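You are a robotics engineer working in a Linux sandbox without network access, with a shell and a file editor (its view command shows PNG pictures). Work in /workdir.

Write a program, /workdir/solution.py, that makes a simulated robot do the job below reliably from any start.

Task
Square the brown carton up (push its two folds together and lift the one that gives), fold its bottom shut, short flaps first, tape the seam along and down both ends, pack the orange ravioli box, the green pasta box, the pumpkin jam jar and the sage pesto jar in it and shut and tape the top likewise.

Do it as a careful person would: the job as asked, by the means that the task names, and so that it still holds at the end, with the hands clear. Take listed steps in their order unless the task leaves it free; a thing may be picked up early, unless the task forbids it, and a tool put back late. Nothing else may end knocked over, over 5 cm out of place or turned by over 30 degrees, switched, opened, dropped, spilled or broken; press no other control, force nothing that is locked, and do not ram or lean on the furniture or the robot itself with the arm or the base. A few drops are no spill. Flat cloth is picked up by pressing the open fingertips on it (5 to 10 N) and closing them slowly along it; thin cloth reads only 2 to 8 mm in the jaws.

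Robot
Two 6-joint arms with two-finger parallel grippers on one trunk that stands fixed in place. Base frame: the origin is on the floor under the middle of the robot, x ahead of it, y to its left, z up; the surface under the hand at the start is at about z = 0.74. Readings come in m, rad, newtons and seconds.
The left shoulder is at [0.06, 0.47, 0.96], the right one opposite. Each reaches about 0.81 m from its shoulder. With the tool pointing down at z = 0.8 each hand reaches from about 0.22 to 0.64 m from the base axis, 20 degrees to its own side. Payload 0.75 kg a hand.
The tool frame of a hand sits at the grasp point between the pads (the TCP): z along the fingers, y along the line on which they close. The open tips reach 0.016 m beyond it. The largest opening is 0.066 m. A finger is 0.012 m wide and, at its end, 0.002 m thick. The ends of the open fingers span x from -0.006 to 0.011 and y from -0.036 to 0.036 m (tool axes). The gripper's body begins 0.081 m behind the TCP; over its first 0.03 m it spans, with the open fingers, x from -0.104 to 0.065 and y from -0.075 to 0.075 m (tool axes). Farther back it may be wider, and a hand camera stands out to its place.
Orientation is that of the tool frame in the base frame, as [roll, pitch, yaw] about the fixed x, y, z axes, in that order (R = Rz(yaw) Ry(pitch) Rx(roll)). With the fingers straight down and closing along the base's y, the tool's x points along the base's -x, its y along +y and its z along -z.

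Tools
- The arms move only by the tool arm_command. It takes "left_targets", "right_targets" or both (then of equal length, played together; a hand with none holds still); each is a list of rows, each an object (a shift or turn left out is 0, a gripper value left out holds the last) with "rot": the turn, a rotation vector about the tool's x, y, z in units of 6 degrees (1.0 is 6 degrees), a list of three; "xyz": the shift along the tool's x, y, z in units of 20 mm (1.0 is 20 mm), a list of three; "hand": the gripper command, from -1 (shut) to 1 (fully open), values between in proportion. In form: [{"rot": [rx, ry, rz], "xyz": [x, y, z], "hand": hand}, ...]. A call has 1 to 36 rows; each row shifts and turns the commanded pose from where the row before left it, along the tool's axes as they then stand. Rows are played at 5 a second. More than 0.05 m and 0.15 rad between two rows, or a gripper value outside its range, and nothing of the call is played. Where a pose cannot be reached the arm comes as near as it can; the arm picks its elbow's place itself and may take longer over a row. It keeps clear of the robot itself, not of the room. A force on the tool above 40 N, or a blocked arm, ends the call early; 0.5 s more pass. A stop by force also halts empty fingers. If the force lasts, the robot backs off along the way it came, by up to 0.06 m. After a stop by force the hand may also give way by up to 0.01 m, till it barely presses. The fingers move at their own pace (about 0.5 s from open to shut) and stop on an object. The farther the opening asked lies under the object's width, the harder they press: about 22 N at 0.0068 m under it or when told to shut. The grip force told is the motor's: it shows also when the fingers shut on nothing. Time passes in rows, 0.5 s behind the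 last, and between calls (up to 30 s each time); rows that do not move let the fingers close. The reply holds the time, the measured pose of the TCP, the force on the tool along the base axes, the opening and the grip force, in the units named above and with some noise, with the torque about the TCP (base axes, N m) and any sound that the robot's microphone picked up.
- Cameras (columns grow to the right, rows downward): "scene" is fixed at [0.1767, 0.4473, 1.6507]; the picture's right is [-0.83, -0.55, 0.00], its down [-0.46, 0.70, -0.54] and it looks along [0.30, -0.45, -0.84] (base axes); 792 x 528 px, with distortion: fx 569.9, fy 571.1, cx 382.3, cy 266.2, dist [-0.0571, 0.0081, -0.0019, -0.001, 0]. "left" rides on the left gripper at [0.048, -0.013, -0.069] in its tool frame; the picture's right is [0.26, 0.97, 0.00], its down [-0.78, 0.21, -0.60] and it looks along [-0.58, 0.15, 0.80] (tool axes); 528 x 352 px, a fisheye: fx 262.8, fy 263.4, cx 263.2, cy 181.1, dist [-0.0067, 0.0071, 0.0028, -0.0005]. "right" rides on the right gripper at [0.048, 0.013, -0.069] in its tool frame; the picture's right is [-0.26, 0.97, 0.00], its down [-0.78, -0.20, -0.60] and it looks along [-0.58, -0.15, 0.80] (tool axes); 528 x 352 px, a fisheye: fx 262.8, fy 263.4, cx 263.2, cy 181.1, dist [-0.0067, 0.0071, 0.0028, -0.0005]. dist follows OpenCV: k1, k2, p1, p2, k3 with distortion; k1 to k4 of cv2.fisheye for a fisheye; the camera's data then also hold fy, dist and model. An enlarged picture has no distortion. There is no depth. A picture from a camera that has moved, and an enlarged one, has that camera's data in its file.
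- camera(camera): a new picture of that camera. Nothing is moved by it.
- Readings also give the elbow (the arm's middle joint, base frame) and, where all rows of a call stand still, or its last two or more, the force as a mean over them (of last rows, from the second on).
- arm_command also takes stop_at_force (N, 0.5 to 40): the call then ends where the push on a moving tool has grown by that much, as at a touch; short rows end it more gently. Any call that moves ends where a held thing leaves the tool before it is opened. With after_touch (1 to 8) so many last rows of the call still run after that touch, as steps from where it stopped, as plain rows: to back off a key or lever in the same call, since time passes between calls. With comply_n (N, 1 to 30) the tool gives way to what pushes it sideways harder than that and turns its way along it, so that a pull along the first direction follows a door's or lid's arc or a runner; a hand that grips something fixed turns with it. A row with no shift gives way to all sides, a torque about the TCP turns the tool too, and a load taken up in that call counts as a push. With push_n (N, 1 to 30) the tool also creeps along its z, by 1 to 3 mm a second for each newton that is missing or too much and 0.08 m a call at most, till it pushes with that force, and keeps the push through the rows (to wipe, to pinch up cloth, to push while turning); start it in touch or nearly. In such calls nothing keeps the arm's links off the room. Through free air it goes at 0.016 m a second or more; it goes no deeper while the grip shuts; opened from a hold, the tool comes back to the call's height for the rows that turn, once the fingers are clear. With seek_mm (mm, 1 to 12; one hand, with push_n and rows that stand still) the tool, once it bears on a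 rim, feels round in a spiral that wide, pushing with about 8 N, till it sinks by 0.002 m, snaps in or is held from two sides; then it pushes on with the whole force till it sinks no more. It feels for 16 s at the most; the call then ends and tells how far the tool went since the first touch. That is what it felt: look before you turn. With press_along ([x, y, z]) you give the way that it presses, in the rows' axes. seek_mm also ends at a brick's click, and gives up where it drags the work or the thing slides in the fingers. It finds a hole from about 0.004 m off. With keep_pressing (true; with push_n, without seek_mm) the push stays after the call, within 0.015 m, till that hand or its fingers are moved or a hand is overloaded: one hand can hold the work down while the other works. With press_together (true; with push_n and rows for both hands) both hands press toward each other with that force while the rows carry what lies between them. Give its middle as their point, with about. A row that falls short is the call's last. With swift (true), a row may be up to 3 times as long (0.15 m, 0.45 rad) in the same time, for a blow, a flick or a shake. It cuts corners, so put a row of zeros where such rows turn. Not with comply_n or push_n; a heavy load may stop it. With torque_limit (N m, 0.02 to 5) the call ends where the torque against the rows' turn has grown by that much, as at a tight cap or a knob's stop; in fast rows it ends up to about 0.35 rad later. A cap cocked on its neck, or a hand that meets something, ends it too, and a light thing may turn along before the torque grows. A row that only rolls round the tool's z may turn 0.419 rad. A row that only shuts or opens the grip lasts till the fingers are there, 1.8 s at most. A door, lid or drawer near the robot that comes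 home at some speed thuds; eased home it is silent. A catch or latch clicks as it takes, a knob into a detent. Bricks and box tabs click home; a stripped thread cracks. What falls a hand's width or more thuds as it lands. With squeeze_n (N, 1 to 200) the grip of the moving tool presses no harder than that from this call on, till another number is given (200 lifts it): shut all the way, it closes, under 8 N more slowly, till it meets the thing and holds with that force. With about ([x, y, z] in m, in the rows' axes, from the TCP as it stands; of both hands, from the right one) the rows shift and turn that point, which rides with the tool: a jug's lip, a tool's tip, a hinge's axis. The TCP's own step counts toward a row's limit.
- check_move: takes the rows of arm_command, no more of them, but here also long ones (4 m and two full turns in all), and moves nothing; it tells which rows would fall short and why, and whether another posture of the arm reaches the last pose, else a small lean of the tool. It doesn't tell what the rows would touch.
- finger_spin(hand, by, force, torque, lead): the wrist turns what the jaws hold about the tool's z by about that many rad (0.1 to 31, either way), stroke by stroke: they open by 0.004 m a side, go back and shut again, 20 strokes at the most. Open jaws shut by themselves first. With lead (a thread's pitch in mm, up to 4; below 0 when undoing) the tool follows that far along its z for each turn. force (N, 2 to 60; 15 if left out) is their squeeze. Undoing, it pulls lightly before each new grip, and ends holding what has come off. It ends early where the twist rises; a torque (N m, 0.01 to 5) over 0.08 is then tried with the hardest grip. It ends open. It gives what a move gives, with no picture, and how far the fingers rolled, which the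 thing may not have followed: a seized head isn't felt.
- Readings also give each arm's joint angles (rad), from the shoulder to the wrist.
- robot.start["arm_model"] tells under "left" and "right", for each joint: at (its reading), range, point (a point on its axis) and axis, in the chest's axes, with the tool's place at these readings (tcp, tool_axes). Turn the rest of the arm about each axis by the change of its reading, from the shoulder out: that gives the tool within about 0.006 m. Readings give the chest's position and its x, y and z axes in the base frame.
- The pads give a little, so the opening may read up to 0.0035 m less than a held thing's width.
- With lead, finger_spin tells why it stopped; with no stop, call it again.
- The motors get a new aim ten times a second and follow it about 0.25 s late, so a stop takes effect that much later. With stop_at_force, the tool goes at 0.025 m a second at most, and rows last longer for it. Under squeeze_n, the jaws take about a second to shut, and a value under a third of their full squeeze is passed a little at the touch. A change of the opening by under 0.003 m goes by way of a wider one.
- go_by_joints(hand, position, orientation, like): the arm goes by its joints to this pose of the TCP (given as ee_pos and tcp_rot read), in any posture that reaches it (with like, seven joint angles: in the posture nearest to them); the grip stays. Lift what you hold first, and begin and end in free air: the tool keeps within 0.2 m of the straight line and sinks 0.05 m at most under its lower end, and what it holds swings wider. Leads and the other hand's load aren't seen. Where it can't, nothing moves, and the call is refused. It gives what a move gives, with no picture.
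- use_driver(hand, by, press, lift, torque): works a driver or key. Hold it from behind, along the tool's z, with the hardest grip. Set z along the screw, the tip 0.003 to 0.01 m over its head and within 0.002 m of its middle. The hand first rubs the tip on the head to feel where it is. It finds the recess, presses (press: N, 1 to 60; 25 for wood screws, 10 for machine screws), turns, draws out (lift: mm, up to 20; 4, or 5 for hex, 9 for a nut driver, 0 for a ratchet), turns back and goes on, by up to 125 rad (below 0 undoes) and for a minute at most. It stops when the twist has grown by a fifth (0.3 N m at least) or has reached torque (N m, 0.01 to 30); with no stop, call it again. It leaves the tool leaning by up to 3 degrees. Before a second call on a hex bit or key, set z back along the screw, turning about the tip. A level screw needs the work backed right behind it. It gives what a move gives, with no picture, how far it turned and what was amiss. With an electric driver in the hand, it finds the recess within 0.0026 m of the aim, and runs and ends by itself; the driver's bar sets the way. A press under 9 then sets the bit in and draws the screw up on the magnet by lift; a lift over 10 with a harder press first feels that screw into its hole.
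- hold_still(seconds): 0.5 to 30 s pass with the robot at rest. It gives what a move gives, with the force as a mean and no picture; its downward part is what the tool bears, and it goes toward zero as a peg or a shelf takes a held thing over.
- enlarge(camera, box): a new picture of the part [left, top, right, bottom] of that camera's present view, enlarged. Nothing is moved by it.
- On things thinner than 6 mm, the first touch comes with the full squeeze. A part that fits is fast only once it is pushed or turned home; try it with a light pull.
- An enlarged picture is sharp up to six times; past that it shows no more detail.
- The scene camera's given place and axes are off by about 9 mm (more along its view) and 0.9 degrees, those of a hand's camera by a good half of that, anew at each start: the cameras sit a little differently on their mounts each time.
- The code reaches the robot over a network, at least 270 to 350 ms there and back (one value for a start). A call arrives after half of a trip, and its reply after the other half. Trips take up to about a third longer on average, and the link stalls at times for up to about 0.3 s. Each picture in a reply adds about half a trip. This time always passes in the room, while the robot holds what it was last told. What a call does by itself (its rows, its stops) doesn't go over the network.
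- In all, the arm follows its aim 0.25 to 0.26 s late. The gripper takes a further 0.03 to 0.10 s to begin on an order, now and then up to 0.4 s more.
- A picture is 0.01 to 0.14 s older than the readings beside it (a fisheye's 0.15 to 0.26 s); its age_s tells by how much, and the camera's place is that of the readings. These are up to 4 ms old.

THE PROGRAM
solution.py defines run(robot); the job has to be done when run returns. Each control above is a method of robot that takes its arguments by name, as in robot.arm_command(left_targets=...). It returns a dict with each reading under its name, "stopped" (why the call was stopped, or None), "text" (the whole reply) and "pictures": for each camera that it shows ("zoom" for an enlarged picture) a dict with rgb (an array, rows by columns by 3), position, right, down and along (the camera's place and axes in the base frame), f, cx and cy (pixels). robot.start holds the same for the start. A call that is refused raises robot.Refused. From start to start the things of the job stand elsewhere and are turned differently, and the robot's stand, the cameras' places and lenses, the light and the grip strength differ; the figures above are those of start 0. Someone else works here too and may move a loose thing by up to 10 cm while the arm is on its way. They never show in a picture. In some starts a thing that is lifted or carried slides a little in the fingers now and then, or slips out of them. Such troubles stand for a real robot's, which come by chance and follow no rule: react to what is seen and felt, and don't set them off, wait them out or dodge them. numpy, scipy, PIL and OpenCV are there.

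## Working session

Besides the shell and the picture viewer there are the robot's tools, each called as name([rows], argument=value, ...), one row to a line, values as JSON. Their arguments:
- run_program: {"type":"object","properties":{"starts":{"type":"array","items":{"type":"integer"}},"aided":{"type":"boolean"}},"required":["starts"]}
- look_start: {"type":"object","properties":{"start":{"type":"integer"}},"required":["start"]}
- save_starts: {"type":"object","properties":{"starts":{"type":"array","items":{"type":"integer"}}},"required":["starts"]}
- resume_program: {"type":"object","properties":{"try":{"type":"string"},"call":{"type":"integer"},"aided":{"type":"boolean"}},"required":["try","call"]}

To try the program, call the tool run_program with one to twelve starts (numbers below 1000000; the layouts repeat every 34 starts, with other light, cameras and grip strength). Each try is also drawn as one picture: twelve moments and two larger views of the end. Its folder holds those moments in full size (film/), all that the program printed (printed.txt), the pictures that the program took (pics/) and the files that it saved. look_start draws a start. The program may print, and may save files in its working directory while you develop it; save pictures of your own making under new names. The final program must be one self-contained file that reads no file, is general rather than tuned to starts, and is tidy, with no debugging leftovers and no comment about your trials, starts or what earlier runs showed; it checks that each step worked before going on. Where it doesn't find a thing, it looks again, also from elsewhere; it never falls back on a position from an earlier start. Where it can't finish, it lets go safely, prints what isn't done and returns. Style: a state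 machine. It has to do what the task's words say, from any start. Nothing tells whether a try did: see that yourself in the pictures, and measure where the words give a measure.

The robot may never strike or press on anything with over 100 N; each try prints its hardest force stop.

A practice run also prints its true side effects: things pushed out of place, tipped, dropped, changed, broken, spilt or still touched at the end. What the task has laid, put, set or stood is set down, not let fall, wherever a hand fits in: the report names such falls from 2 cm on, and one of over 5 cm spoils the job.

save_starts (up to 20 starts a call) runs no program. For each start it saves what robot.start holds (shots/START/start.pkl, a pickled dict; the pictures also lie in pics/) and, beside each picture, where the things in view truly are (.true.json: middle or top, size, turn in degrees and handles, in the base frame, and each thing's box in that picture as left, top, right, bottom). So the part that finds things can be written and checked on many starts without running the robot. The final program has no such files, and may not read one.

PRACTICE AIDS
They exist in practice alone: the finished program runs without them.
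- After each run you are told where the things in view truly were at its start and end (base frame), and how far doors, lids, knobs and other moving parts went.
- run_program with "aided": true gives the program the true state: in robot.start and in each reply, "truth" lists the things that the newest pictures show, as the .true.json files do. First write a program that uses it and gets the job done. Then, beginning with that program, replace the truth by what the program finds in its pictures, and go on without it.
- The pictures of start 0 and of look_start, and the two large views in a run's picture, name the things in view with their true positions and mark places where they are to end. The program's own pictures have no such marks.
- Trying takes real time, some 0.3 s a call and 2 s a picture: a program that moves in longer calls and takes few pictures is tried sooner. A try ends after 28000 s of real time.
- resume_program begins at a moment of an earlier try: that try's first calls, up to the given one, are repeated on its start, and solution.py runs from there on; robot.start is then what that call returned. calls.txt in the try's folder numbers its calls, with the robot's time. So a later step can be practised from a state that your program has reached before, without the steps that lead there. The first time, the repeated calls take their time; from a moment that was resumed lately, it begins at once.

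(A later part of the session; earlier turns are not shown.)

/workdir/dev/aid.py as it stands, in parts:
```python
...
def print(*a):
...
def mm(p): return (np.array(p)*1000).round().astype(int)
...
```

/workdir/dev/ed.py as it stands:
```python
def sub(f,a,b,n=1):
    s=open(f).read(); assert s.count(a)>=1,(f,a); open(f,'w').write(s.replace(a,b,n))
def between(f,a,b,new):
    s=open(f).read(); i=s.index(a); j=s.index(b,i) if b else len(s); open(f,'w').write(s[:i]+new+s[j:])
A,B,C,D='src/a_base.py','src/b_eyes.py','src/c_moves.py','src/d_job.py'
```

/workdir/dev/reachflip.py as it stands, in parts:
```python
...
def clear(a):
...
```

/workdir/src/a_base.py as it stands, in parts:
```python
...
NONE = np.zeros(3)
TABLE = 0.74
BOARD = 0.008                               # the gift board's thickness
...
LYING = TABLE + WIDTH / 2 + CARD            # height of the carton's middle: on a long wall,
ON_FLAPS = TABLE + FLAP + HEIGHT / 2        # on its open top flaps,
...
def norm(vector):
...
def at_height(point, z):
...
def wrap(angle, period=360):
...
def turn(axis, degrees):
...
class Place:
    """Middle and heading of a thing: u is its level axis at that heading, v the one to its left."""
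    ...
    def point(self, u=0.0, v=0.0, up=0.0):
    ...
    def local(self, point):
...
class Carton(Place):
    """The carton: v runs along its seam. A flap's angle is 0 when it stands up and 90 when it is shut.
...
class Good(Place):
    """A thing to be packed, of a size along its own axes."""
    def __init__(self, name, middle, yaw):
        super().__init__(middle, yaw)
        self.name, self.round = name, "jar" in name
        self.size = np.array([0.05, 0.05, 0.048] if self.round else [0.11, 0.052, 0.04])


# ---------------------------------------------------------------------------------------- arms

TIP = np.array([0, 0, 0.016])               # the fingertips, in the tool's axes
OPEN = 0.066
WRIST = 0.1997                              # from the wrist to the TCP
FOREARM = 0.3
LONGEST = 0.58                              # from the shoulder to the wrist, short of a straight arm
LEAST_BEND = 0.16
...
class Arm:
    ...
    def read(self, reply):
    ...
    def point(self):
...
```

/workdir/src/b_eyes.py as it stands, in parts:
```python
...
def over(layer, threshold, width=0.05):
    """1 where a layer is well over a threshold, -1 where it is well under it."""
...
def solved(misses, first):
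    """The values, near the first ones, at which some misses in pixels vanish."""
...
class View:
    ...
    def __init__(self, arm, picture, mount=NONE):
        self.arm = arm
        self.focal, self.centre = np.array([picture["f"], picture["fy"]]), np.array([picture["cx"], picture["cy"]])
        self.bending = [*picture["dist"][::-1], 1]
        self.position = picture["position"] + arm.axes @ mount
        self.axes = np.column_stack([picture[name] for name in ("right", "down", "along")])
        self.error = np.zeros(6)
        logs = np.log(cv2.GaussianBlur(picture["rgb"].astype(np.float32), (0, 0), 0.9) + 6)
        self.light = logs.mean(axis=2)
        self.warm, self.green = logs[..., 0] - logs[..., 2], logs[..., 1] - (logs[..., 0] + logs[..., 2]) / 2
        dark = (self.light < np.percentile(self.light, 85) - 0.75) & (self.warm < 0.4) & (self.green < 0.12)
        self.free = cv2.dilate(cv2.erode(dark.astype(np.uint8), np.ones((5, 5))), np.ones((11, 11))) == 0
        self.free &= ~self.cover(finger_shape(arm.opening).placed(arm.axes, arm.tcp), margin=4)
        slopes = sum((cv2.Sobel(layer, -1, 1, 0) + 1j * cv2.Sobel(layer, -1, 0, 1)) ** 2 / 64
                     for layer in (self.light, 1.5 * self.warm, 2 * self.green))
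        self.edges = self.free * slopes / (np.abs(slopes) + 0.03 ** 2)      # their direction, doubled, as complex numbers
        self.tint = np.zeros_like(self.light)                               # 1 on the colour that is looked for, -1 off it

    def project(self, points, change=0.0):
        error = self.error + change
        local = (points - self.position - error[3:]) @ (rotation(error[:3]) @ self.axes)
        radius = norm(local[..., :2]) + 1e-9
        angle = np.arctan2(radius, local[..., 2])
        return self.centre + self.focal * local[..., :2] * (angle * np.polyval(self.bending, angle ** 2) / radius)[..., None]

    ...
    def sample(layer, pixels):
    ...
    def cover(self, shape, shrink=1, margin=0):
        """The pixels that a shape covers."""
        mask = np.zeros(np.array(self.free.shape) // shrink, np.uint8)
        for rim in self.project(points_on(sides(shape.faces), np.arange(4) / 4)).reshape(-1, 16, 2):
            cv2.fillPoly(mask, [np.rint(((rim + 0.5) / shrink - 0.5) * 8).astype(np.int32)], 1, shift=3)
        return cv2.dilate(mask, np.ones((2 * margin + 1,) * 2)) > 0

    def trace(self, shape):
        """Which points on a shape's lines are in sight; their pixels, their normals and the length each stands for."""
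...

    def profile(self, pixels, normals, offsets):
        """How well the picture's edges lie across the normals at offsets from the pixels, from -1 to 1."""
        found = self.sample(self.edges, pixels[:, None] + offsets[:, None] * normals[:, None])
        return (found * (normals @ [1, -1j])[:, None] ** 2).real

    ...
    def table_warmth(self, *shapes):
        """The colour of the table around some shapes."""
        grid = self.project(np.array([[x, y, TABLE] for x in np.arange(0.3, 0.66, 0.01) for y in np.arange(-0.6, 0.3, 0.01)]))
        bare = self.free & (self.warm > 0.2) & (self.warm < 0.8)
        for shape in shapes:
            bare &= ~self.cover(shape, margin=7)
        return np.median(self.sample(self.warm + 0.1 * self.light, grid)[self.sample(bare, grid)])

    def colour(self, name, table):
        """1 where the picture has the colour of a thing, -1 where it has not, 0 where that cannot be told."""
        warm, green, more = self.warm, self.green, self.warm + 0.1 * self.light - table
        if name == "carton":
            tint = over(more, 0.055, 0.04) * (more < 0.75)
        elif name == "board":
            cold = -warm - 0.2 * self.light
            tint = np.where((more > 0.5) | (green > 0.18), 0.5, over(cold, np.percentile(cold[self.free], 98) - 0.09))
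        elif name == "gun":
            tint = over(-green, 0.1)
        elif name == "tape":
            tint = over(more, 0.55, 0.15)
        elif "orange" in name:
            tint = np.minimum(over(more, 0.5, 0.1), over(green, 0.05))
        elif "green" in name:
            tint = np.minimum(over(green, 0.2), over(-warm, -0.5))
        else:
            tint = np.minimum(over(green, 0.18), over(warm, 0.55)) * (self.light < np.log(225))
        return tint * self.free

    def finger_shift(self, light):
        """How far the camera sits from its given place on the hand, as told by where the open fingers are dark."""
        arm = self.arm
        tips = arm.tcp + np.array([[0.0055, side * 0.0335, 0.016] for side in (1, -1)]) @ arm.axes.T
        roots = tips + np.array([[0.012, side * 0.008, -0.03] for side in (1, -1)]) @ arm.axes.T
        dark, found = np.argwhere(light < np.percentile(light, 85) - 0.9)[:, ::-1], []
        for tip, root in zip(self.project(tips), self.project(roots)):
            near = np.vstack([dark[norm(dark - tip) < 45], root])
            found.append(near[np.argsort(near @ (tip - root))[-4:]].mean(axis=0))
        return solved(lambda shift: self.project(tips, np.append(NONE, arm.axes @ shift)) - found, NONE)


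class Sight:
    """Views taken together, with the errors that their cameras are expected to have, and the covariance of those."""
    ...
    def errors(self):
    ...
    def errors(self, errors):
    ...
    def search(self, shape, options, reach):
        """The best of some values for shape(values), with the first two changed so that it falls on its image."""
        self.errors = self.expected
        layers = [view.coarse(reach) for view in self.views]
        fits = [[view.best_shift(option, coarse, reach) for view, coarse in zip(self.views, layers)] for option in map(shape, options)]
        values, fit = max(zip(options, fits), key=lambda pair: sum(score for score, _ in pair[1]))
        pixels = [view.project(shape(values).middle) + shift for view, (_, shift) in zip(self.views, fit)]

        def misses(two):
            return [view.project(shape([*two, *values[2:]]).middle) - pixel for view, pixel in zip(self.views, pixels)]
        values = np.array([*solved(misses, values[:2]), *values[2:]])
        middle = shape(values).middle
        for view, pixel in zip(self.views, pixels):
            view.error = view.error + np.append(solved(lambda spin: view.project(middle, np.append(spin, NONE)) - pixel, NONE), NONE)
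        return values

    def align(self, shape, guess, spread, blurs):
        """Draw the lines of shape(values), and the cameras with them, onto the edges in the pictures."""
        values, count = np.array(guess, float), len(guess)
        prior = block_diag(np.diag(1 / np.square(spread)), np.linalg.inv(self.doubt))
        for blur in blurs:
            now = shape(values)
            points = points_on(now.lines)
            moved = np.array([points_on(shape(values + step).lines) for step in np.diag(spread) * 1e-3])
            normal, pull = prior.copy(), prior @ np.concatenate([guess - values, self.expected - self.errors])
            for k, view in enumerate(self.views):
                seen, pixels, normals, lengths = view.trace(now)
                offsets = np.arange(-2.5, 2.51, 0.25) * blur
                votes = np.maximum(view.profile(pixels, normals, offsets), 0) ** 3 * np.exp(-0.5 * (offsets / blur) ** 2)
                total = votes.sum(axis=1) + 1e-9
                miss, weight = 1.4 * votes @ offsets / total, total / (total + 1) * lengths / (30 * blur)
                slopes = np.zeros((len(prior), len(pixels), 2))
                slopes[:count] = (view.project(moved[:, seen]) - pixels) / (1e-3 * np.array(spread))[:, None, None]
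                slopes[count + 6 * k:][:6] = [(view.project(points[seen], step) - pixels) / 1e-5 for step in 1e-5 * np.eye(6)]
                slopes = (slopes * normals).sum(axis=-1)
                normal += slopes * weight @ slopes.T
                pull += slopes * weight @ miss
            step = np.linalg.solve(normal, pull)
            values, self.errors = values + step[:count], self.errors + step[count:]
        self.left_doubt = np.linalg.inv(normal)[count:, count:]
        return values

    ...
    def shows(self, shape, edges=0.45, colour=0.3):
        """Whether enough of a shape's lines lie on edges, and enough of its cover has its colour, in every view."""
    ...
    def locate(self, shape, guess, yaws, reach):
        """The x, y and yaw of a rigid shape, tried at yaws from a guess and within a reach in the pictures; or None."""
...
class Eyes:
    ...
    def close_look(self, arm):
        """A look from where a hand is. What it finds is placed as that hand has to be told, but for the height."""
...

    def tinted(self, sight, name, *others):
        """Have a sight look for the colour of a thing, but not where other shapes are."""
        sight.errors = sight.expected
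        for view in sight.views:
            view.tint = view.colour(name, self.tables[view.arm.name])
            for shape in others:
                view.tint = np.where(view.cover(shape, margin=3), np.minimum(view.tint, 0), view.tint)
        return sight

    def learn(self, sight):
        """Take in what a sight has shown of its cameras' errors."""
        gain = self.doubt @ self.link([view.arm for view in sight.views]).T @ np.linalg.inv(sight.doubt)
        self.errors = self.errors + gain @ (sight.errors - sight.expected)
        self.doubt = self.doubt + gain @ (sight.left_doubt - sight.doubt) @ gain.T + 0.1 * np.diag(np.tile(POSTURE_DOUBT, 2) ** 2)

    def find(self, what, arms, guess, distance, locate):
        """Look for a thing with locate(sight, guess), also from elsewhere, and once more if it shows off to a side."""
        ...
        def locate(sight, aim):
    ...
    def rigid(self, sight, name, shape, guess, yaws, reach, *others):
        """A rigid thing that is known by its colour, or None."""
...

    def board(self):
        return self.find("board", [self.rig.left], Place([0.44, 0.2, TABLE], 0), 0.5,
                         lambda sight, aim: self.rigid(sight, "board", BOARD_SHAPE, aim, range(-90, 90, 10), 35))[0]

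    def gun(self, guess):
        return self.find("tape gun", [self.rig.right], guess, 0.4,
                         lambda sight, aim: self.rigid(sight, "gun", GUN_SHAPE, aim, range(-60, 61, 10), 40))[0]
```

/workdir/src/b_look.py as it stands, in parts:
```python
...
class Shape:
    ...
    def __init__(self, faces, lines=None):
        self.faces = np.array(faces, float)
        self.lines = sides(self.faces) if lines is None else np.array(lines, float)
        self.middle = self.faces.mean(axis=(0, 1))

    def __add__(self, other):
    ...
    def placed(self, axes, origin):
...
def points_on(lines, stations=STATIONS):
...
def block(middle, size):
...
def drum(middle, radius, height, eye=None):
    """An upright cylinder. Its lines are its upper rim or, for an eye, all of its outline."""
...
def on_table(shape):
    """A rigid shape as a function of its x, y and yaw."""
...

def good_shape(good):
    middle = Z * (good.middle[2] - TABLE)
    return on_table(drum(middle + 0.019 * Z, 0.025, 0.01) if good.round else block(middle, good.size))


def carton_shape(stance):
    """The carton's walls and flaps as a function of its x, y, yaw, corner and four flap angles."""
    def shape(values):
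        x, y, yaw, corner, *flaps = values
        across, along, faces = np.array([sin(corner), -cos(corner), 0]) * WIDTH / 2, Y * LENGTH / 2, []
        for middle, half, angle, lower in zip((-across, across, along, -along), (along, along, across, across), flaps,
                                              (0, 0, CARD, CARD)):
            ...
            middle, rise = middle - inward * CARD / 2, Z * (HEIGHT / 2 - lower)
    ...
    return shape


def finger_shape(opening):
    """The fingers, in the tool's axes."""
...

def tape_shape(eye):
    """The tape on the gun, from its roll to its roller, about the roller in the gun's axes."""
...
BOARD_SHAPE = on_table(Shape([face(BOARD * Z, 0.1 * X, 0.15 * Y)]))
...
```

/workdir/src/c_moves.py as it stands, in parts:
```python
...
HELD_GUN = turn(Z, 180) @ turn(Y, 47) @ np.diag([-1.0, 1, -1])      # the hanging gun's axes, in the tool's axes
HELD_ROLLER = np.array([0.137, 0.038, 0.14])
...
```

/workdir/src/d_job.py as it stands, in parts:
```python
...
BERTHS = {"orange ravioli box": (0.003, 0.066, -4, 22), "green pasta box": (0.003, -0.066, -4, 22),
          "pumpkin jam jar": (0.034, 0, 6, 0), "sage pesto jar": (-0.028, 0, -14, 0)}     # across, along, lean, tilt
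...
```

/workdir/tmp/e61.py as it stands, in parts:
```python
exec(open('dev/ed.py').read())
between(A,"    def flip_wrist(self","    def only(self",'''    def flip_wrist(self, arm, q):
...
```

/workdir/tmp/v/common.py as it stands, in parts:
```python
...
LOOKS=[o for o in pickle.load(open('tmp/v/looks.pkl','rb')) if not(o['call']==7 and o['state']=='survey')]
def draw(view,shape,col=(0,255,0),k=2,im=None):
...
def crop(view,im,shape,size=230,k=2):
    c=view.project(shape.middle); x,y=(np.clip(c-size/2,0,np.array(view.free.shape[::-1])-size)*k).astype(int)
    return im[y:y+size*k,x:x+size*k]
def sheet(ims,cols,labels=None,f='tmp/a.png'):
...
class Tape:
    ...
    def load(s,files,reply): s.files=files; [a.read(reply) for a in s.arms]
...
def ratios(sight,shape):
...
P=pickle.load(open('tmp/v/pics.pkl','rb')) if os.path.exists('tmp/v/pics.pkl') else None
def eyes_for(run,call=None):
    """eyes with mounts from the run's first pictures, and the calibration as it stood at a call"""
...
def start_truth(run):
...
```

View /workdir/tmp/a.png

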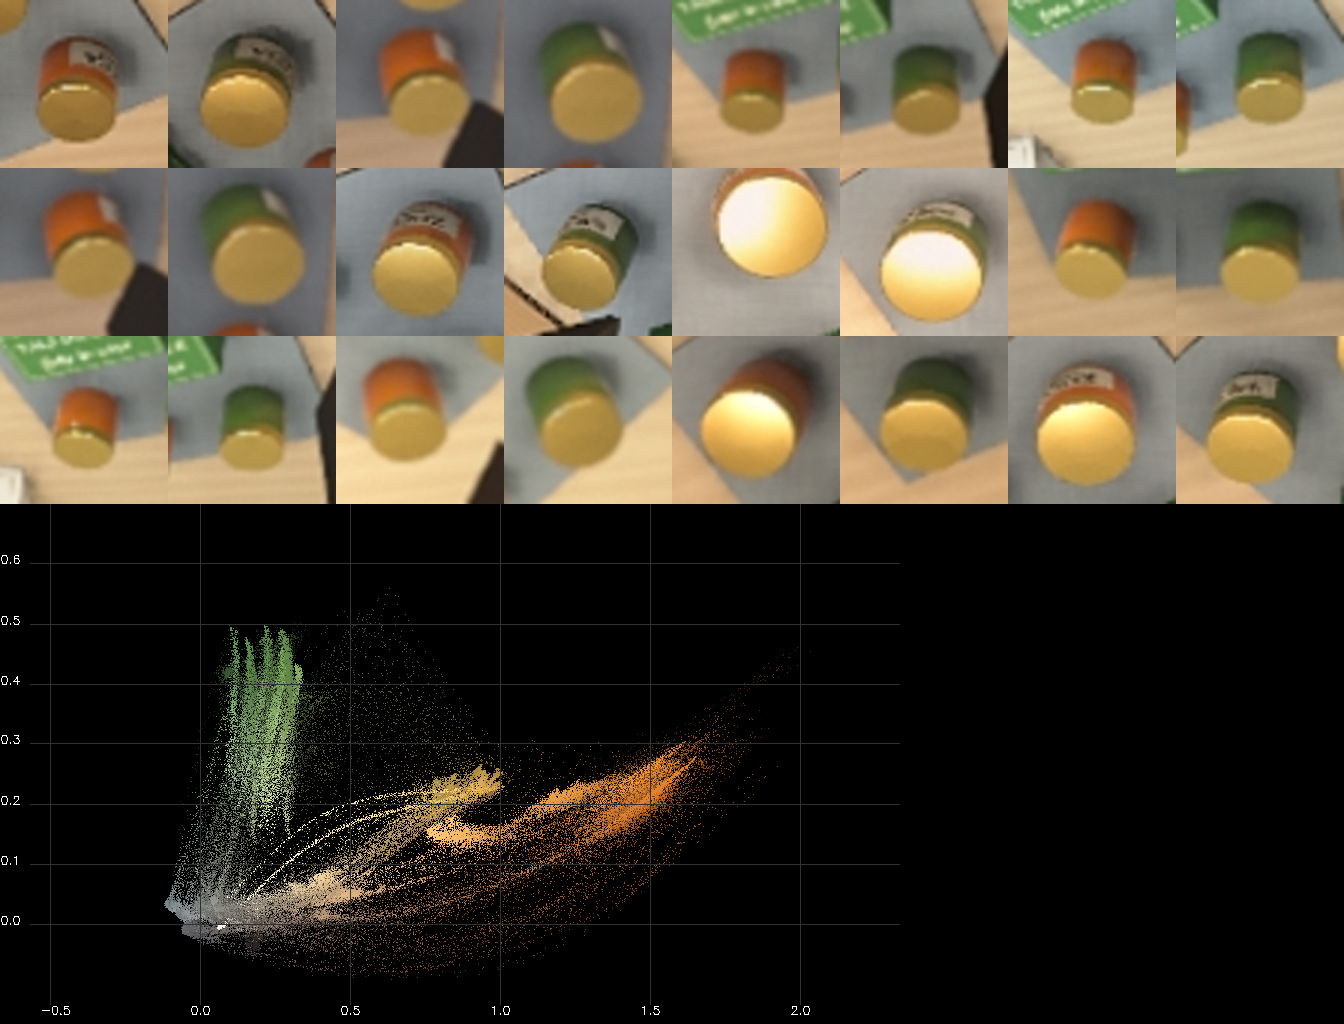

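```bash
cd /workdir; cat > tmp/e.py <<'E'
exec(open('dev/ed.py').read())
L='src/b_look.py'
between(L,'def good_shape(good):','def carton_shape','''def good_shape(good, eye=None):
    if good.round:
        return lambda values: drum(at_height(values, good.middle[2]), good.size[0] / 2, good.size[2], eye)
    return on_table(block(Z * (good.middle[2] - TABLE), good.size))


''')
between(B,'''        elif "orange" in name:''','''        return tint * self.free''','''        elif "orange" in name:
            tint = np.minimum(over(more, 0.35, 0.1), over(green, 0.05))
        elif "green" in name:
            tint = over(green - 0.25 * warm, 0.12)
        else:
            hue = (green - 0.25 * warm) * (1 if "pesto" in name else -1)
            vivid = np.maximum(over(green, 0.15), over(more, 0.35, 0.1))
            tint = np.minimum(vivid * (1 + np.clip(hue / 0.08, -1.5, 1) * (vivid > 0)), 2) * (self.light < np.log(225))
''')
sub(A,'''        self.size = np.array([0.05, 0.05, 0.048] if self.round else [0.11, 0.052, 0.04])
''','''        self.size = np.array([0.05, 0.05, 0.048] if self.round else [0.11, 0.052, 0.04])

    def at(self, place):
        return Good(self.name, at_height(place.middle, self.middle[2]), place.yaw)

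    def standing(self, board):
        """The good at the height of what is under it."""
        on_board = np.all(np.abs(board.local(self.middle)[:2]) < [0.1, 0.15])
        return Good(self.name, at_height(self.middle, TABLE + BOARD * on_board + self.size[2] / 2), self.yaw)
''')
open(B,'a').write('''
    def good_in(self, sight, guess, turns, others):
        shape = good_shape(guess, sight.views[0].position)
        return self.rigid(sight, guess.name, shape, guess, [0] if guess.round else range(-turns, turns + 1, 10), 45, *others)

    def good(self, guess, others):
        """A good, wherever the shapes of other things are not."""
        return self.find(guess.name, [self.rig.left], guess, 0.42, lambda sight, aim: self.good_in(sight, aim, 90, others))[0]

    def flat_from_near(self, arm, flat):
        """The flat carton as a hand at one of its folds has to be told it; or None."""
        shape = carton_shape(LYING)
        return self.rigid(self.close_look(arm), "carton", lambda values: shape([*values, *flat.values[3:]]), flat, [0], 20)

    def roller(self, box, along):
        """Where the left hand's camera sees the tape gun's roller, which is about so far along the seam; or None."""
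        right, sight, shape = self.rig.right, self.sight([self.rig.left], 2), carton_shape(box.stance)
        seen = self.rigid(sight, "carton", lambda values: shape([*values, *box.values[3:]]), box, [0], 12)
        if seen is None:
            return None
        sight = Sight(sight.views, sight.errors, 1e-10 * np.eye(6))
        across, along, up = box.local(right.point)
        axes = right.axes @ HELD_GUN
        tape = tape_shape((sight.views[0].position - right.point) @ axes)
        values = self.tinted(sight, "tape").locate(
            lambda values: tape.placed(turn(box.v, values[2]) @ axes, seen.point(values[0], along, values[1])), [across, up, 0], [-8, 0, 8], 15)
        self.dbg = sight, seen, values is not None and tape.placed(turn(box.v, values[2]) @ axes, seen.point(values[0], along, values[1]))
        return None if values is None else box.point(values[0], along, values[1])
''')
E
python3 tmp/e.py; cat > tmp/v/g4.py <<'E'
exec(open('/workdir/tmp/v/common.py').read())
Sight.shows=lambda s,*a,**k:True
def one(run):
    out=[]; seen=start_truth(run); rng=np.random.default_rng(1)
    for p in P[run]:
        seen.update(p['truth']); G={n:Good(n,seen[n]['centre'],seen[n]['yaw']) for n in BERTHS}; jobs=[]
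        if p['call']==7: jobs=[(n,'first') for n in BERTHS]
        elif p['state'] in('pack','bring_near') and p['reply'][p['cam']+'_grip_width']>0.06:
            tcp=np.array(p['reply'][p['cam']+'_ee_pos']); jobs=[(min(G,key=lambda n:norm(G[n].middle-tcp)),'close')]
        elif p['state']=='square_up' and p['reply'][p['cam']+'_ee_pos'][2]<0.82: jobs=[(None,'flat')]
        others=[]
        for n,kind in jobs:
            rig,E=eyes_for(run,p['call']); rig.load({p['cam']:p['file']},p['reply']); a=getattr(rig,p['cam']); t=time.time()
            if kind=='flat':
                T=[o for o in LOOKS if o['run']==run and o['call']<p['call']]
                if not T or T[-1]['values'][3]>10: continue
                T=T[-1]['values']; g=Carton(Place([*T[:2],0],T[2]),LYING,2); S=E.close_look(a); E.close_look=lambda a:S
                r=E.flat_from_near(a,g.at(Place(g.middle+rng.normal(size=3)*0.008,g.yaw+2))); F=carton_shape(LYING)(r.values); d=g.local(r.middle)
            else:
                g=G[n]
                if kind=='first': S=E.sight([a]); r=E.good_in(S,g.at(Place(seen['gift board']['centre'],0)),90,others)
                else: S=E.close_look(a); r=E.good_in(S,g.at(Place(g.middle+rng.normal(size=3)*0.008,g.yaw+4)),40,[good_shape(G[k])(G[k].values) for k in G if k!=n])
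                F=good_shape(r,S.views[0].position)(r.values); others.append(F); d=(r.middle-g.middle)@(a.axes if kind=='close' else np.eye(3))
            out.append((kind,run,p['call'],p['cam'][0],(n or '')[:5],mm(d)[:2],0 if n and g.round else round(wrap(r.yaw-g.yaw,180),1),ratios(S,F).round(2),mm(S.errors[5]),round(time.time()-t,1),draw(S.views[0],F)))
    return out
with Pool(2) as p: R=sorted(sum(p.map(one,list(P),1),[]),key=lambda r:r[0])
for i,r in enumerate(R):
    if r[0]!='first' or np.abs(r[5]).max()>14 or r[7][0]<0.6 or r[7][1]<0.45 or abs(r[6])>4: print(i,*r[:-1])
pickle.dump([cv2.resize(r[-1],None,fx=.5,fy=.5,interpolation=cv2.INTER_AREA) for r in R],open('tmp/v/ims.pkl','wb'))
E
cat > tmp/v/ims.py <<'E'
exec(open('/workdir/tmp/v/common.py').read())
I=pickle.load(open('tmp/v/ims.pkl','rb')); sheet([I[int(k)] for k in sys.argv[2:]],int(sys.argv[1]),sys.argv[2:])
E
python3 tmp/v/g4.py 2>&1 | tr -s ' ' | tail -130
```

```text
multiprocessing.pool.RemoteTraceback: 
"""
Traceback (most recent call last):
 File "/workdir/tmp/v/g4.py", line 18, in one
 r=E.flat_from_near(a,g.at(Place(g.middle+rng.normal(size=3)*0.008,g.yaw+2))); F=carton_shape(LYING)(r.values); d=g.local(r.middle)
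 File "/workdir/src/b_eyes.py", line 377, in flat_from_near
 return self.rigid(self.close_look(arm), "carton", lambda values: shape([*values, *flat.values[3:]]), flat, [0], 20)
 ~~~~~~~~~~^^^^^^^^^^^^^^^^^^^^^^^^^^^^^^^^^^^^^^^^^^^^^^^^^^^^^^^^^^^^^^^^^^^^^^^^^^^^^^^^^^^^^^^^^^^^^^^^^^
 File "/workdir/src/b_eyes.py", line 355, in rigid
 values = self.tinted(sight, name, *others).locate(shape, guess.values, yaws, reach)
 File "/workdir/src/b_eyes.py", line 243, in locate
 values = self.search(shape, [np.add(guess, [0, 0, yaw]) for yaw in yaws], reach)
 ~~~~~~^^^^^^^^^^^^^^^^^^^^
ValueError: operands could not be broadcast together with shapes (8,) (3,) 
"""

The above exception was the direct cause of the following exception:

Traceback (most recent call last):
 File "/workdir/tmp/v/g4.py", line 26, in <module>
 with Pool(2) as p: R=sorted(sum(p.map(one,list(P),1),[]),key=lambda r:r[0])
 ~~~~~^^^^^^^^^^^^^^^
ValueError: operands could not be broadcast together with shapes (8,) (3,) 
```

```bash
cd /workdir; cat > tmp/e.py <<'E'
exec(open('dev/ed.py').read())
L='src/b_look.py'
between(B,"        pixels = [view.project(shape(values).middle) + shift","    def align(self",'''        anchors = [view.anchor(shape(values)) for view in self.views]
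        pixels = [view.project(anchor(shape(values))) + shift for view, anchor, (_, shift) in zip(self.views, anchors, fit)]

        def misses(two):
            moved = shape([*two, *values[2:]])
            return [view.project(anchor(moved)) - pixel for view, anchor, pixel in zip(self.views, anchors, pixels)]
        values = np.array([*solved(misses, values[:2]), *values[2:]])
        for view, anchor, pixel in zip(self.views, anchors, pixels):
            point = anchor(shape(values))
            view.error = view.error + np.append(solved(lambda spin: view.project(point, np.append(spin, NONE)) - pixel, NONE), NONE)
        return values

''')
sub(B,"    def profile(self, pixels",'''    def anchor(self, shape):
        """What tells, for a shape that has moved, where the middle of the part is that now shows."""
        seen, pixels, _, lengths = self.trace(shape)
        weights = np.full(len(seen), 1e-6)
        weights[seen] += lengths * self.sample(self.free, pixels)
        return lambda moved: weights @ points_on(moved.lines) / weights.sum()

    def profile(self, pixels''')
sub(L,"        self.middle = self.faces.mean(axis=(0, 1))\n","")
sub('tmp/v/common.py',"shape.middle","shape.faces.mean((0,1))")
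sub(L,"def finger_shape",'''def stiff_carton_shape(box):
    """A carton as a function of its x, y and yaw alone."""
    return lambda values: carton_shape(box.stance)([*values, *box.values[3:]])


def finger_shape''')
sub(B,".locate(shape, guess.values, yaws, reach)",".locate(shape, guess.values[:3], yaws, reach)")
sub(B,'''        shape = carton_shape(LYING)
        return self.rigid(self.close_look(arm), "carton", lambda values: shape([*values, *flat.values[3:]]), flat, [0], 20)''','''        return self.rigid(self.close_look(arm), "carton", stiff_carton_shape(flat), flat, [0], 20)''')
sub(B,'''right, sight, shape = self.rig.right, self.sight([self.rig.left], 2), carton_shape(box.stance)
        seen = self.rigid(sight, "carton", lambda values: shape([*values, *box.values[3:]]), box, [0], 12)''','''right, sight = self.rig.right, self.sight([self.rig.left], 2)
        seen = self.rigid(sight, "carton", stiff_carton_shape(box), box, [0], 12)''')
E
python3 tmp/e.py; python3 tmp/v/g4.py 2>&1 | tr -s ' ' | tail -130
```

```text
0 close 055_start0 419 l orang [-2 -6] 1.2 [ 0.97 0.89 463.79] 7 0.1
1 close 055_start0 422 l orang [-2 -5] 1.0 [ 1.02 0.86 557.24] 6 0.1
2 close 055_start0 443 r orang [1 9] 1.7 [ 0.99 0.94 456.39] 5 0.1
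3 close 055_start0 445 r orang [1 7] 1.7 [ 0.98 0.93 597.62] 6 0.1
4 close 055_start0 471 l green [-3 -3] 0.9 [ 0.97 0.74 451.41] 5 0.1
5 close 055_start0 473 l green [-2 -3] 0.5 [ 0.97 0.7 594.61] 3 0.1
6 close 055_start0 494 r green [-1 1] 1.8 [ 0.98 0.88 445.04] 8 0.1
7 close 055_start0 496 r green [0 2] 2.2 [ 0.97 0.83 597.86] 7 0.1
8 close 055_start0 523 l pumpk [-1 -1] 0 [ 0.96 0.67 306.12] 4 0.1
9 close 055_start0 526 l pumpk [-1 -1] 0 [ 0.96 0.77 432.15] 4 0.1
10 close 055_start0 549 r pumpk [-1 3] 0 [ 0.95 0.82 298.92] 9 0.1
11 close 055_start0 551 r pumpk [-2 3] 0 [ 0.94 0.88 397.26] 9 0.1
12 close 055_start0 580 l sage [-2 -2] 0 [ 0.95 0.29 304.05] 5 0.1
13 close 055_start0 583 l sage [-1 -2] 0 [ 0.94 0.44 419.71] 4 0.1
14 close 055_start0 606 r sage [-1 3] 0 [ 0.93 0.83 304.52] 9 0.1
15 close 055_start0 609 r sage [-1 3] 0 [ 0.93 0.94 414.45] 9 0.1
16 close 055_start11 437 l orang [1 0] 1.3 [ 1.07 0.94 393.71] 8 0.1
17 close 055_start11 440 l orang [1 0] 1.1 [ 1. 0.93 564.51] 7 0.1
18 close 055_start11 463 r orang [0 1] -2.8 [ 0.98 0.93 465.26] 1 0.1
19 close 055_start11 467 r orang [-1 1] -3.0 [ 0.98 0.92 635.12] 1 0.1
20 close 055_start11 492 l green [ 1 -1] 2.1 [ 0.95 0.8 426.2 ] 7 0.1
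21 close 055_start11 496 l green [2 0] 1.2 [ 0.99 0.75 546.66] 7 0.1
22 close 055_start11 521 r green [-1 1] -1.9 [ 0.98 0.82 458.2 ] 2 0.1
23 close 055_start11 523 r green [-1 1] -1.9 [ 0.98 0.79 606.66] 2 0.1
24 close 055_start11 548 l pumpk [-4 0] 0 [ 0.97 1.03 306.53] 7 0.1
25 close 055_start11 550 l pumpk [-4 0] 0 [ 0.98 1.18 395.98] 7 0.1
26 close 055_start11 574 r pumpk [-1 1] 0 [ 0.94 0.77 310.79] 5 0.1
27 close 055_start11 576 r pumpk [-2 2] 0 [ 0.93 0.76 439.78] 4 0.1
28 close 055_start11 601 l sage [-3 1] 0 [ 0.96 1.06 288.18] 7 0.1
29 close 055_start11 603 l sage [-2 0] 0 [ 0.93 1.15 348.94] 6 0.1
30 close 055_start11 624 r sage [-1 1] 0 [ 0.93 0.83 312.56] 5 0.1
31 close 055_start11 626 r sage [-1 2] 0 [ 0.92 0.94 447.01] 4 0.1
32 close 055_start24 444 l orang [-9 0] 2.6 [ 0.94 0.91 442.32] 10 0.1
33 close 055_start24 447 l orang [-8 -1] 0.8 [ 1.04 0.92 544.13] 10 0.1
34 close 055_start24 469 r orang [4 0] 1.6 [ 0.99 0.94 438.74] 0 0.1
35 close 055_start24 471 r orang [1 0] 2.0 [ 0.97 0.92 579.03] 2 0.1
36 close 055_start24 499 l green [-5 3] 1.8 [ 0.98 0.91 443.74] 9 0.1
37 close 055_start24 503 l green [12 -1] 3.2 [ 0.88 0.91 418.3 ] 10 0.1
38 close 055_start24 525 r green [ 4 -1] 1.4 [ 0.97 0.87 448.17] 2 0.1
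39 close 055_start24 529 r green [ 2 -1] 1.5 [ 0.99 0.81 582.46] 3 0.1
40 close 055_start24 555 l pumpk [-5 -7] 0 [ 0.94 0.86 299.41] 4 0.1
41 close 055_start24 557 l pumpk [-4 -6] 0 [ 0.93 0.97 395.08] 2 0.1
42 close 055_start24 579 r pumpk [1 0] 0 [ 0.94 0.71 291.59] 6 0.1
43 close 055_start24 581 r pumpk [0 0] 0 [ 0.93 0.83 405.02] 4 0.1
44 close 055_start24 607 l sage [-6 -5] 0 [ 0.96 1.37 284.32] 8 0.1
45 close 055_start24 609 l sage [-5 -5] 0 [ 0.96 1.48 357.64] 7 0.1
46 close 055_start24 633 r sage [3 1] 0 [ 0.88 0.92 309.21] 4 0.1
47 close 055_start24 636 r sage [2 0] 0 [ 0.9 0.98 394.06] 4 0.1
50 first 054_start19 7 l pumpk [-7 -6] 0 [ 0.92 0.39 140.7 ] -1 0.1
51 first 054_start19 7 l sage [-6 -1] 0 [ 0.94 0.31 127.43] -1 0.1
54 first 055_start0 7 l pumpk [-99 16] 0 [ 0.93 0.11 157.59] -1 0.1
55 first 055_start0 7 l sage [-5 -3] 0 [ 0.93 -0.23 157.59] -1 0.1
58 first 055_start11 7 l pumpk [-13 92] 0 [ 0.91 -0.05 115.01] 0 0.1
59 first 055_start11 7 l sage [-4 -3] 0 [ 0.91 -0.2 115.01] 0 0.1
66 first 060_start0 7 l pumpk [-100 18] 0 [ 0.93 0.11 158.12] -1 0.1
67 first 060_start0 7 l sage [-6 -1] 0 [ 0.93 -0.23 158.12] -1 0.1
70 first 060_start1 7 l pumpk [1 3] 0 [ 0.95 0.3 124.72] -1 0.1
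71 first 060_start1 7 l sage [0 4] 0 [ 0.94 0.37 136.52] 0 0.1
74 first 060_start14 7 l pumpk [ 21 -89] 0 [ 0.95 -0.13 162.4 ] 1 0.1
75 first 060_start14 7 l sage [10 6] 0 [ 0.95 -0.34 162.4 ] 1 0.1
84 first 060_start3 7 l orang [-18 -5] -1.1 [ 0.94 0.74 252.02] 0 0.1
85 first 060_start3 7 l green [-17 -7] -1.5 [ 0.9 0.82 312.05] 1 0.1
86 first 060_start3 7 l pumpk [-82 62] 0 [ 0.9 -0.02 151.04] 1 0.1
87 first 060_start3 7 l sage [-19 -11] 0 [ 0.9 -0.18 151.04] 1 0.1
90 first 060_start5 7 l pumpk [ 9 -2] 0 [ 0.96 0.06 162.51] -2 0.1
94 first 060_start9 7 l pumpk [-5 -4] 0 [ 0.96 0.3 161.31] -1 0.1
96 flat 054_start19 26 l [-5 3] -1.5 [ 0.81 0.98 1091.2 ] -2 0.1
97 flat 054_start19 27 r [28 -9] -1.5 [ 0.44 0.75 813.61] -7 0.1
98 flat 054_start19 56 l [-3 5] -0.9 [ 0.75 0.93 938. ] -2 0.1
99 flat 054_start19 57 r [34 -1] -1.6 [ 0.47 0.92 734.87] -5 0.1
100 flat 055_start0 25 l [4 5] 1.0 [ 0.78 0.85 1154.66] -1 0.1
101 flat 055_start0 26 r [ -5 -39] -0.1 [ 0.33 0.33 1101.8 ] 2 0.1
102 flat 055_start11 27 l [4 5] 0.9 [ 0.78 0.95 1317.12] 1 0.1
103 flat 055_start11 28 r [ 2 -4] -1.0 [ 0.77 0.96 788.91] -2 0.1
104 flat 055_start24 27 l [2 1] 0.4 [ 0.76 0.85 977.7 ] 0 0.1
105 flat 055_start24 28 r [-6 24] 0.0 [ 0.53 0.99 475.8 ] 1 0.1
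106 flat 060_start0 26 l [4 5] 0.8 [ 0.78 0.83 1114.46] -1 0.1
107 flat 060_start0 27 r [ -6 -40] -1.5 [ 0.32 0.27 1099.44] 3 0.1
108 flat 060_start1 12 l [9 8] 1.7 [ 0.82 0.98 1275.79] 0 0.1
109 flat 060_start1 13 r [-16 -6] -1.3 [ 0.53 0.79 786.42] 4 0.1
110 flat 060_start14 13 l [1 5] 1.8 [ 0.79 0.99 1180.87] -2 0.1
111 flat 060_start14 14 r [-32 -94] 10.2 [ 0.13 0.18 1093.6 ] 2 0.1
112 flat 060_start23 23 l [7 8] 0.3 [ 0.82 0.98 1164.8 ] -3 0.1
113 flat 060_start23 24 r [-23 -9] 2.4 [ 0.49 0.68 859.27] 9 0.1
114 flat 060_start27 13 l [-13 5] -1.4 [ 0.76 0.94 1302.68] 1 0.1
115 flat 060_start27 14 r [-3 1] -0.6 [ 0.78 0.99 786.88] 0 0.1
116 flat 060_start3 27 l [-20 85] -0.1 [ 0.07 0.65 1039.05] 3 0.1
117 flat 060_start3 28 r [ 17 -11] 7.4 [ 0.66 0.92 927.74] -1 0.1
118 flat 060_start5 26 l [14 4] 2.6 [ 0.77 0.88 1071.41] -2 0.1
119 flat 060_start5 27 r [-45 -10] 2.3 [ 0.49 0.74 775.66] -3 0.1
```

```bash
cd /workdir; python3 tmp/v/ims.py 3 97 101 105 109 111 116
```

```text
(no output)
```

View /workdir/tmp/a.png

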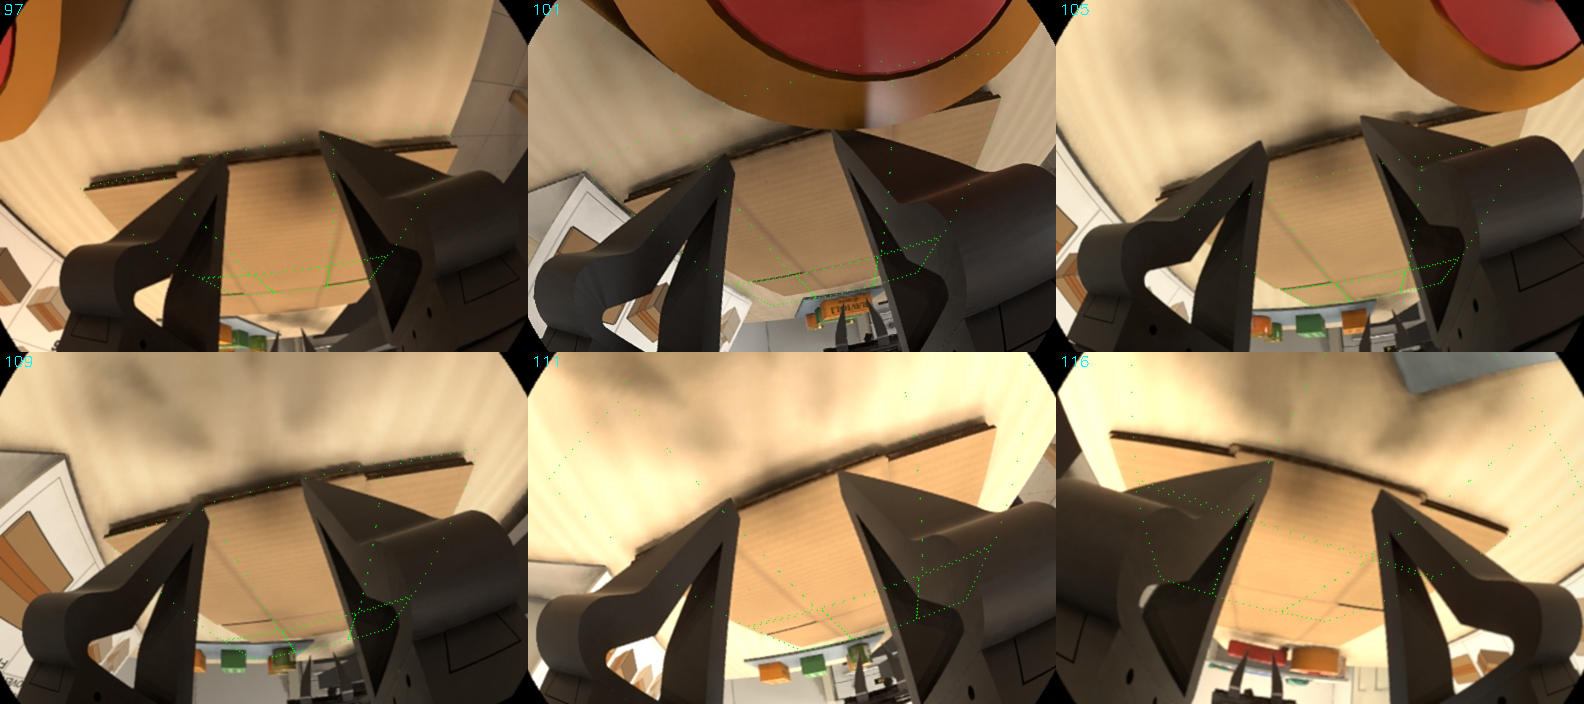

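```bash
cd /workdir; cat > tmp/e.py <<'E'
exec(open('dev/ed.py').read())
between(B,"        self.free = cv2.dilate(cv2.erode(dark","    def project(",'''        self.clear = cv2.dilate(cv2.erode(dark.astype(np.uint8), np.ones((5, 5))), np.ones((11, 11))) == 0
        self.clear &= ~self.cover(finger_shape(arm.opening).placed(arm.axes, arm.tcp), margin=4)
        slopes = sum((cv2.Sobel(layer, -1, 1, 0) + 1j * cv2.Sobel(layer, -1, 0, 1)) ** 2 / 64
                     for layer in (self.light, 1.5 * self.warm, 2 * self.green))
        self.slopes = slopes / (np.abs(slopes) + 0.03 ** 2)     # the edges' direction, doubled, as complex numbers

    def without(self, shapes, margin):
        """The pixels in which neither the robot nor one of some shapes shows."""
        return self.clear & ~np.any([self.cover(shape, margin=margin) for shape in shapes], axis=0)

    def focus(self, name, table, others):
        """Get ready to look for a thing, but not where other shapes are."""
        self.free = self.without(others, 2)
        self.edges, self.tint = self.free * self.slopes, self.free * self.colour(name, table)

''')
sub(B,"np.array(self.free.shape) // shrink","np.array(self.light.shape) // shrink")
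between(B,"        bare = self.free & (self.warm","        return np.median(self.sample(self.warm","        bare = self.without(shapes, 7) & (self.warm > 0.2) & (self.warm < 0.8)\n")
between(B,"    def colour(self","    def finger_shift",'''    def colour(self, name, table):
        """1 where the picture has the colour of a thing, -1 where it has not, 0 where that cannot be told."""
        warm, green, more = self.warm, self.green, self.warm + 0.1 * self.light - table
        if name == "carton":
            return over(more, 0.055, 0.04) * (more < 0.75)
        if name == "board":
            cold = -warm - 0.2 * self.light
            return np.where((more > 0.5) | (green > 0.18), 0.5, over(cold, np.percentile(cold[self.clear], 98) - 0.09))
        if name == "gun":
            return over(-green, 0.1)
        if name == "tape":
            return over(more, 0.45, 0.15)
        if "orange" in name:
            return np.minimum(over(more, 0.35, 0.1), over(green, 0.05))
        if "green" in name:
            return over(green - 0.25 * warm, 0.12)
        return np.maximum(over(green, 0.15), over(more, 0.35, 0.1)) * (self.light < np.log(225))

''')
between(B,"    def tinted(self","    def learn(self",'''    def tinted(self, sight, name, *others):
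        sight.errors = sight.expected
        for view in sight.views:
            view.focus(name, self.tables[view.arm.name], others)
        return sight

''')
between(B,"    def board(self):","    def gun(self",'''    def board(self, names):
        """The board, and the goods on it: two boxes, then two jars, of which the second is the greener one."""
        def locate(sight, aim):
            board, view = self.rigid(sight, "board", BOARD_SHAPE, aim, range(-90, 90, 10), 35), sight.views[0]
            goods.clear()
            for name in names if board else ():
                good = self.good_in(sight, Good(name, board.middle, 0).standing(board), 90, map(good_solid, goods))
                if good is None:
                    return None
                goods.append(good)
            if board and np.less(*[(view.green - 0.25 * view.warm)[view.cover(good_solid(jar))].mean() for jar in goods[:1:-1]]):
                goods[2:] = goods[2].at(goods[3]), goods[3].at(goods[2])
            return board
        goods = []
        board = self.find("board with its goods", [self.rig.left], Place([0.44, 0.2, TABLE], 0), 0.48, locate)[0]
        return board, {good.name: good for good in goods}

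''')
between(B,"    def flat_from_near","    def roller(self","")
sub('src/b_look.py',"def carton_shape(",'''def good_solid(good):
    return good_shape(good)(good.values)


def carton_shape(''')
s=open('tmp/v/common.py').read().replace("view.free.shape","view.light.shape"); open('tmp/v/common.py','w').write(s)
E
python3 tmp/e.py; cat > tmp/v/g5.py <<'E'
exec(open('/workdir/tmp/v/common.py').read())
_sh=Sight.shows; Q=[]
def sh(s,shape,*a,**k): Q.append(ratios(s,shape)); return True
Sight.shows=sh
for run in P:
    p=[p for p in P[run] if p['call']==7][0]; rig,E=eyes_for(run,7); rig.load({'left':p['file']},p['reply']); T=start_truth(run); Q.clear()
    E.find=lambda what,arms,g,d,loc:(loc(E.sight(arms),g),None)
    b,G=E.board(list(BERTHS)); print(run,*[mm(g.middle-T[n]['centre']) for n,g in G.items()],np.array(Q)[:,:2].T.round(2).tolist())
S=pickle.load(open('tmp/v/sights.pkl','rb')); ims=[]
for i,s in enumerate(S):
    if s['run'] not in P: continue
    rig,E=eyes_for(s['run'],s['call']); rig.load({'left':s['file']},s['reply']); rig.right.work=HELD_ROLLER; Q.clear(); t=time.time()
    T=Carton(Place([*s['box'][:2],0],s['box'][2]),ON_FLAPS,s['box'][3],s['box'][4:]); box=T.at(Place(T.middle+np.random.default_rng(i).normal(size=3)*0.004,T.yaw+1))
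    r=E.roller(box,0); print(i,s['run'],'raw',mm(T.local(rig.right.point)-T.local(s['roller'])),'err',mm(box.local(r)-T.local(s['roller'])),np.array(Q).round(2).tolist(),round(time.time()-t,1))
    v=E.dbg[0].views[0]; im=draw(v,E.dbg[2],im=draw(v,stiff_carton_shape(box)(E.dbg[1].values[:3])),col=(0,0,255)); ims.append(im[150:680,230:760])
pickle.dump([None]*24+[cv2.resize(i,None,fx=.75,fy=.75,interpolation=cv2.INTER_AREA) for i in ims],open('tmp/v/ims.pkl','wb'))
E
python3 tmp/v/g5.py 2>&1 | tr -s ' ' | tail -60
```

```text
054_start19 [-14 -3 0] [-10 -3 0] [-7 -5 0] [-6 -1 0] [[0.83, 0.91, 0.93, 0.94, 0.92], [0.54, 0.73, 0.83, 0.37, 0.13]]
055_start0 [ 0 -2 0] [-2 -1 0] [-5 0 0] [-5 -2 0] [[0.89, 0.89, 0.91, 0.93, 0.92], [0.56, 0.73, 0.88, 0.41, 0.37]]
055_start11 [-3 -2 0] [-3 -4 0] [-5 -4 0] [-3 -4 0] [[0.8, 0.9, 0.89, 0.91, 0.9], [0.53, 0.71, 0.84, 0.51, 0.32]]
055_start24 [ 6 -1 0] [8 2 0] [9 5 0] [6 6 0] [[0.78, 0.9, 0.88, 0.91, 0.91], [0.55, 0.73, 0.94, 0.57, 0.38]]
060_start0 [-1 -1 0] [-3 1 0] [-6 1 0] [-7 -1 0] [[0.91, 0.9, 0.91, 0.93, 0.91], [0.55, 0.74, 0.88, 0.41, 0.39]]
060_start1 [2 1 0] [2 1 0] [1 3 0] [0 4 0] [[0.8, 0.88, 0.97, 0.95, 0.94], [0.53, 0.72, 0.87, 0.25, 0.18]]
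060_start14 [ 8 13 0] [ 7 10 0] [6 6 0] [10 5 0] [[0.83, 0.96, 0.96, 0.95, 0.95], [0.5, 0.59, 0.82, -0.09, 0.01]]
060_start23 [-2 5 0] [1 5 0] [-5 13 0] [-6 12 0] [[0.87, 1.04, 0.85, 0.94, 0.93], [0.54, 0.85, 0.86, 0.68, 0.54]]
060_start27 [1 1 0] [0 0 0] [-2 -2 0] [ 1 -1 0] [[0.64, 0.88, 0.88, 0.91, 0.87], [0.17, 0.74, 0.86, 0.57, 0.46]]
060_start3 [-18 -5 0] [-17 -7 0] [-23 -10 0] [-18 -11 0] [[0.9, 0.94, 0.9, 0.9, 0.91], [0.46, 0.74, 0.82, 0.55, 0.43]]
060_start5 [-1 0 0] [ 5 -2 0] [ 8 -2 0] [9 3 0] [[0.92, 0.92, 0.91, 0.96, 0.94], [0.52, 0.84, 0.74, 0.05, 0.58]]
060_start9 [-8 -4 0] [-5 -4 0] [-5 -4 0] [-5 -5 0] [[0.88, 0.91, 0.92, 0.93, 0.96], [0.58, 0.75, 0.88, 0.33, 0.26]]
24 060_start0 raw [ 0 4 -12] err [-6 6 -9] [[0.8, 0.9, 1623.21], [0.76, -0.04, 267.72]] 0.1
25 060_start0 raw [10 0 5] err [ -1 1 -14] [[0.8, 0.89, 1621.91], [0.85, 0.7, 429.8]] 0.1
26 060_start0 raw [15 1 6] err [ 0 4 -2] [[0.77, 0.89, 1627.13], [0.71, 0.82, 422.34]] 0.1
27 060_start0 raw [17 2 6] err [ 0 2 -6] [[0.75, 0.88, 1613.18], [0.7, 0.83, 474.85]] 0.1
28 060_start1 raw [-14 14 -8] err [-12 9 -4] [[0.9, 0.97, 1495.11], [0.81, -0.32, 281.51]] 0.2
29 060_start1 raw [-6 4 -3] err [-3 3 -5] [[0.82, 0.96, 1463.88], [0.88, 0.76, 342.65]] 0.1
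30 060_start1 raw [-3 3 -1] err [-2 6 -4] [[0.88, 0.96, 1501.11], [0.91, 0.8, 395.66]] 0.1
31 060_start1 raw [0 2 1] err [-1 1 -5] [[0.85, 0.94, 1493.15], [0.8, 0.84, 420.19]] 0.1
32 060_start14 raw [ -5 -4 -30] err [ -7 -4 -17] [[0.81, 1.0, 1528.05], [0.65, 0.22, 270.56]] 0.1
33 060_start14 raw [ 9 16 13] err [ 3 19 0] [[0.8, 1.0, 1534.63], [0.8, 0.55, 467.33]] 0.1
34 060_start14 raw [14 -4 13] err [ 3 -1 -8] [[0.8, 1.0, 1529.36], [0.75, 0.79, 484.74]] 0.1
35 060_start14 raw [18 -2 13] err [ 3 -7 -5] [[0.78, 0.98, 1531.04], [0.69, 0.84, 480.67]] 0.1
36 060_start23 raw [ -1 -1 -12] err [-5 -3 -9] [[0.84, 0.85, 1553.3], [0.79, -0.11, 261.38]] 0.1
37 060_start23 raw [7 3 7] err [ 1 7 -10] [[0.84, 0.84, 1553.66], [0.85, 0.66, 452.76]] 0.1
38 060_start23 raw [6 5 7] err [ 0 8 -4] [[0.84, 0.85, 1560.89], [0.82, 0.77, 468.54]] 0.1
39 060_start23 raw [6 5 7] err [ 2 4 -9] [[0.79, 0.84, 1551.62], [0.71, 0.79, 503.12]] 0.1
40 060_start27 raw [-7 2 -2] err [-8 1 -3] [[0.85, 0.94, 1447.58], [0.73, -0.06, 257.27]] 0.1
41 060_start27 raw [-5 5 4] err [-4 1 -9] [[0.86, 0.94, 1445.74], [0.82, 0.83, 453.32]] 0.1
42 060_start27 raw [-3 5 4] err [-3 9 -3] [[0.84, 0.95, 1449.68], [0.87, 0.83, 427.19]] 0.1
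43 060_start27 raw [-3 7 5] err [-3 7 -3] [[0.83, 0.94, 1446.44], [0.76, 0.88, 441.71]] 0.1
44 060_start3 raw [-7 -4 14] err [9 1 6] [[0.82, 0.93, 1601.14], [0.66, -0.06, 244.97]] 0.1
45 060_start3 raw [-13 11 -2] err [ 11 11 -15] [[0.7, 0.91, 1649.94], [0.72, 0.71, 398.06]] 0.2
46 060_start3 raw [-16 14 -3] err [ 8 9 -6] [[0.68, 0.91, 1646.95], [0.79, 0.82, 484.37]] 0.1
47 060_start3 raw [-17 11 -4] err [ 8 9 -8] [[0.66, 0.89, 1647.53], [0.69, 0.8, 518.69]] 0.1
48 060_start5 raw [-15 7 -19] err [ -6 2 -12] [[0.86, 0.91, 1519.47], [0.7, -0.15, 269.48]] 0.1
49 060_start5 raw [ 5 -4 8] err [ 3 -6 -13] [[0.82, 0.91, 1517.81], [0.87, 0.7, 468.21]] 0.1
50 060_start5 raw [18 -4 8] err [ 4 -1 -4] [[0.79, 0.92, 1494.25], [0.84, 0.82, 451.36]] 0.1
51 060_start5 raw [18 -3 9] err [ 3 -4 -7] [[0.76, 0.89, 1528.38], [0.76, 0.83, 499.7]] 0.1
```

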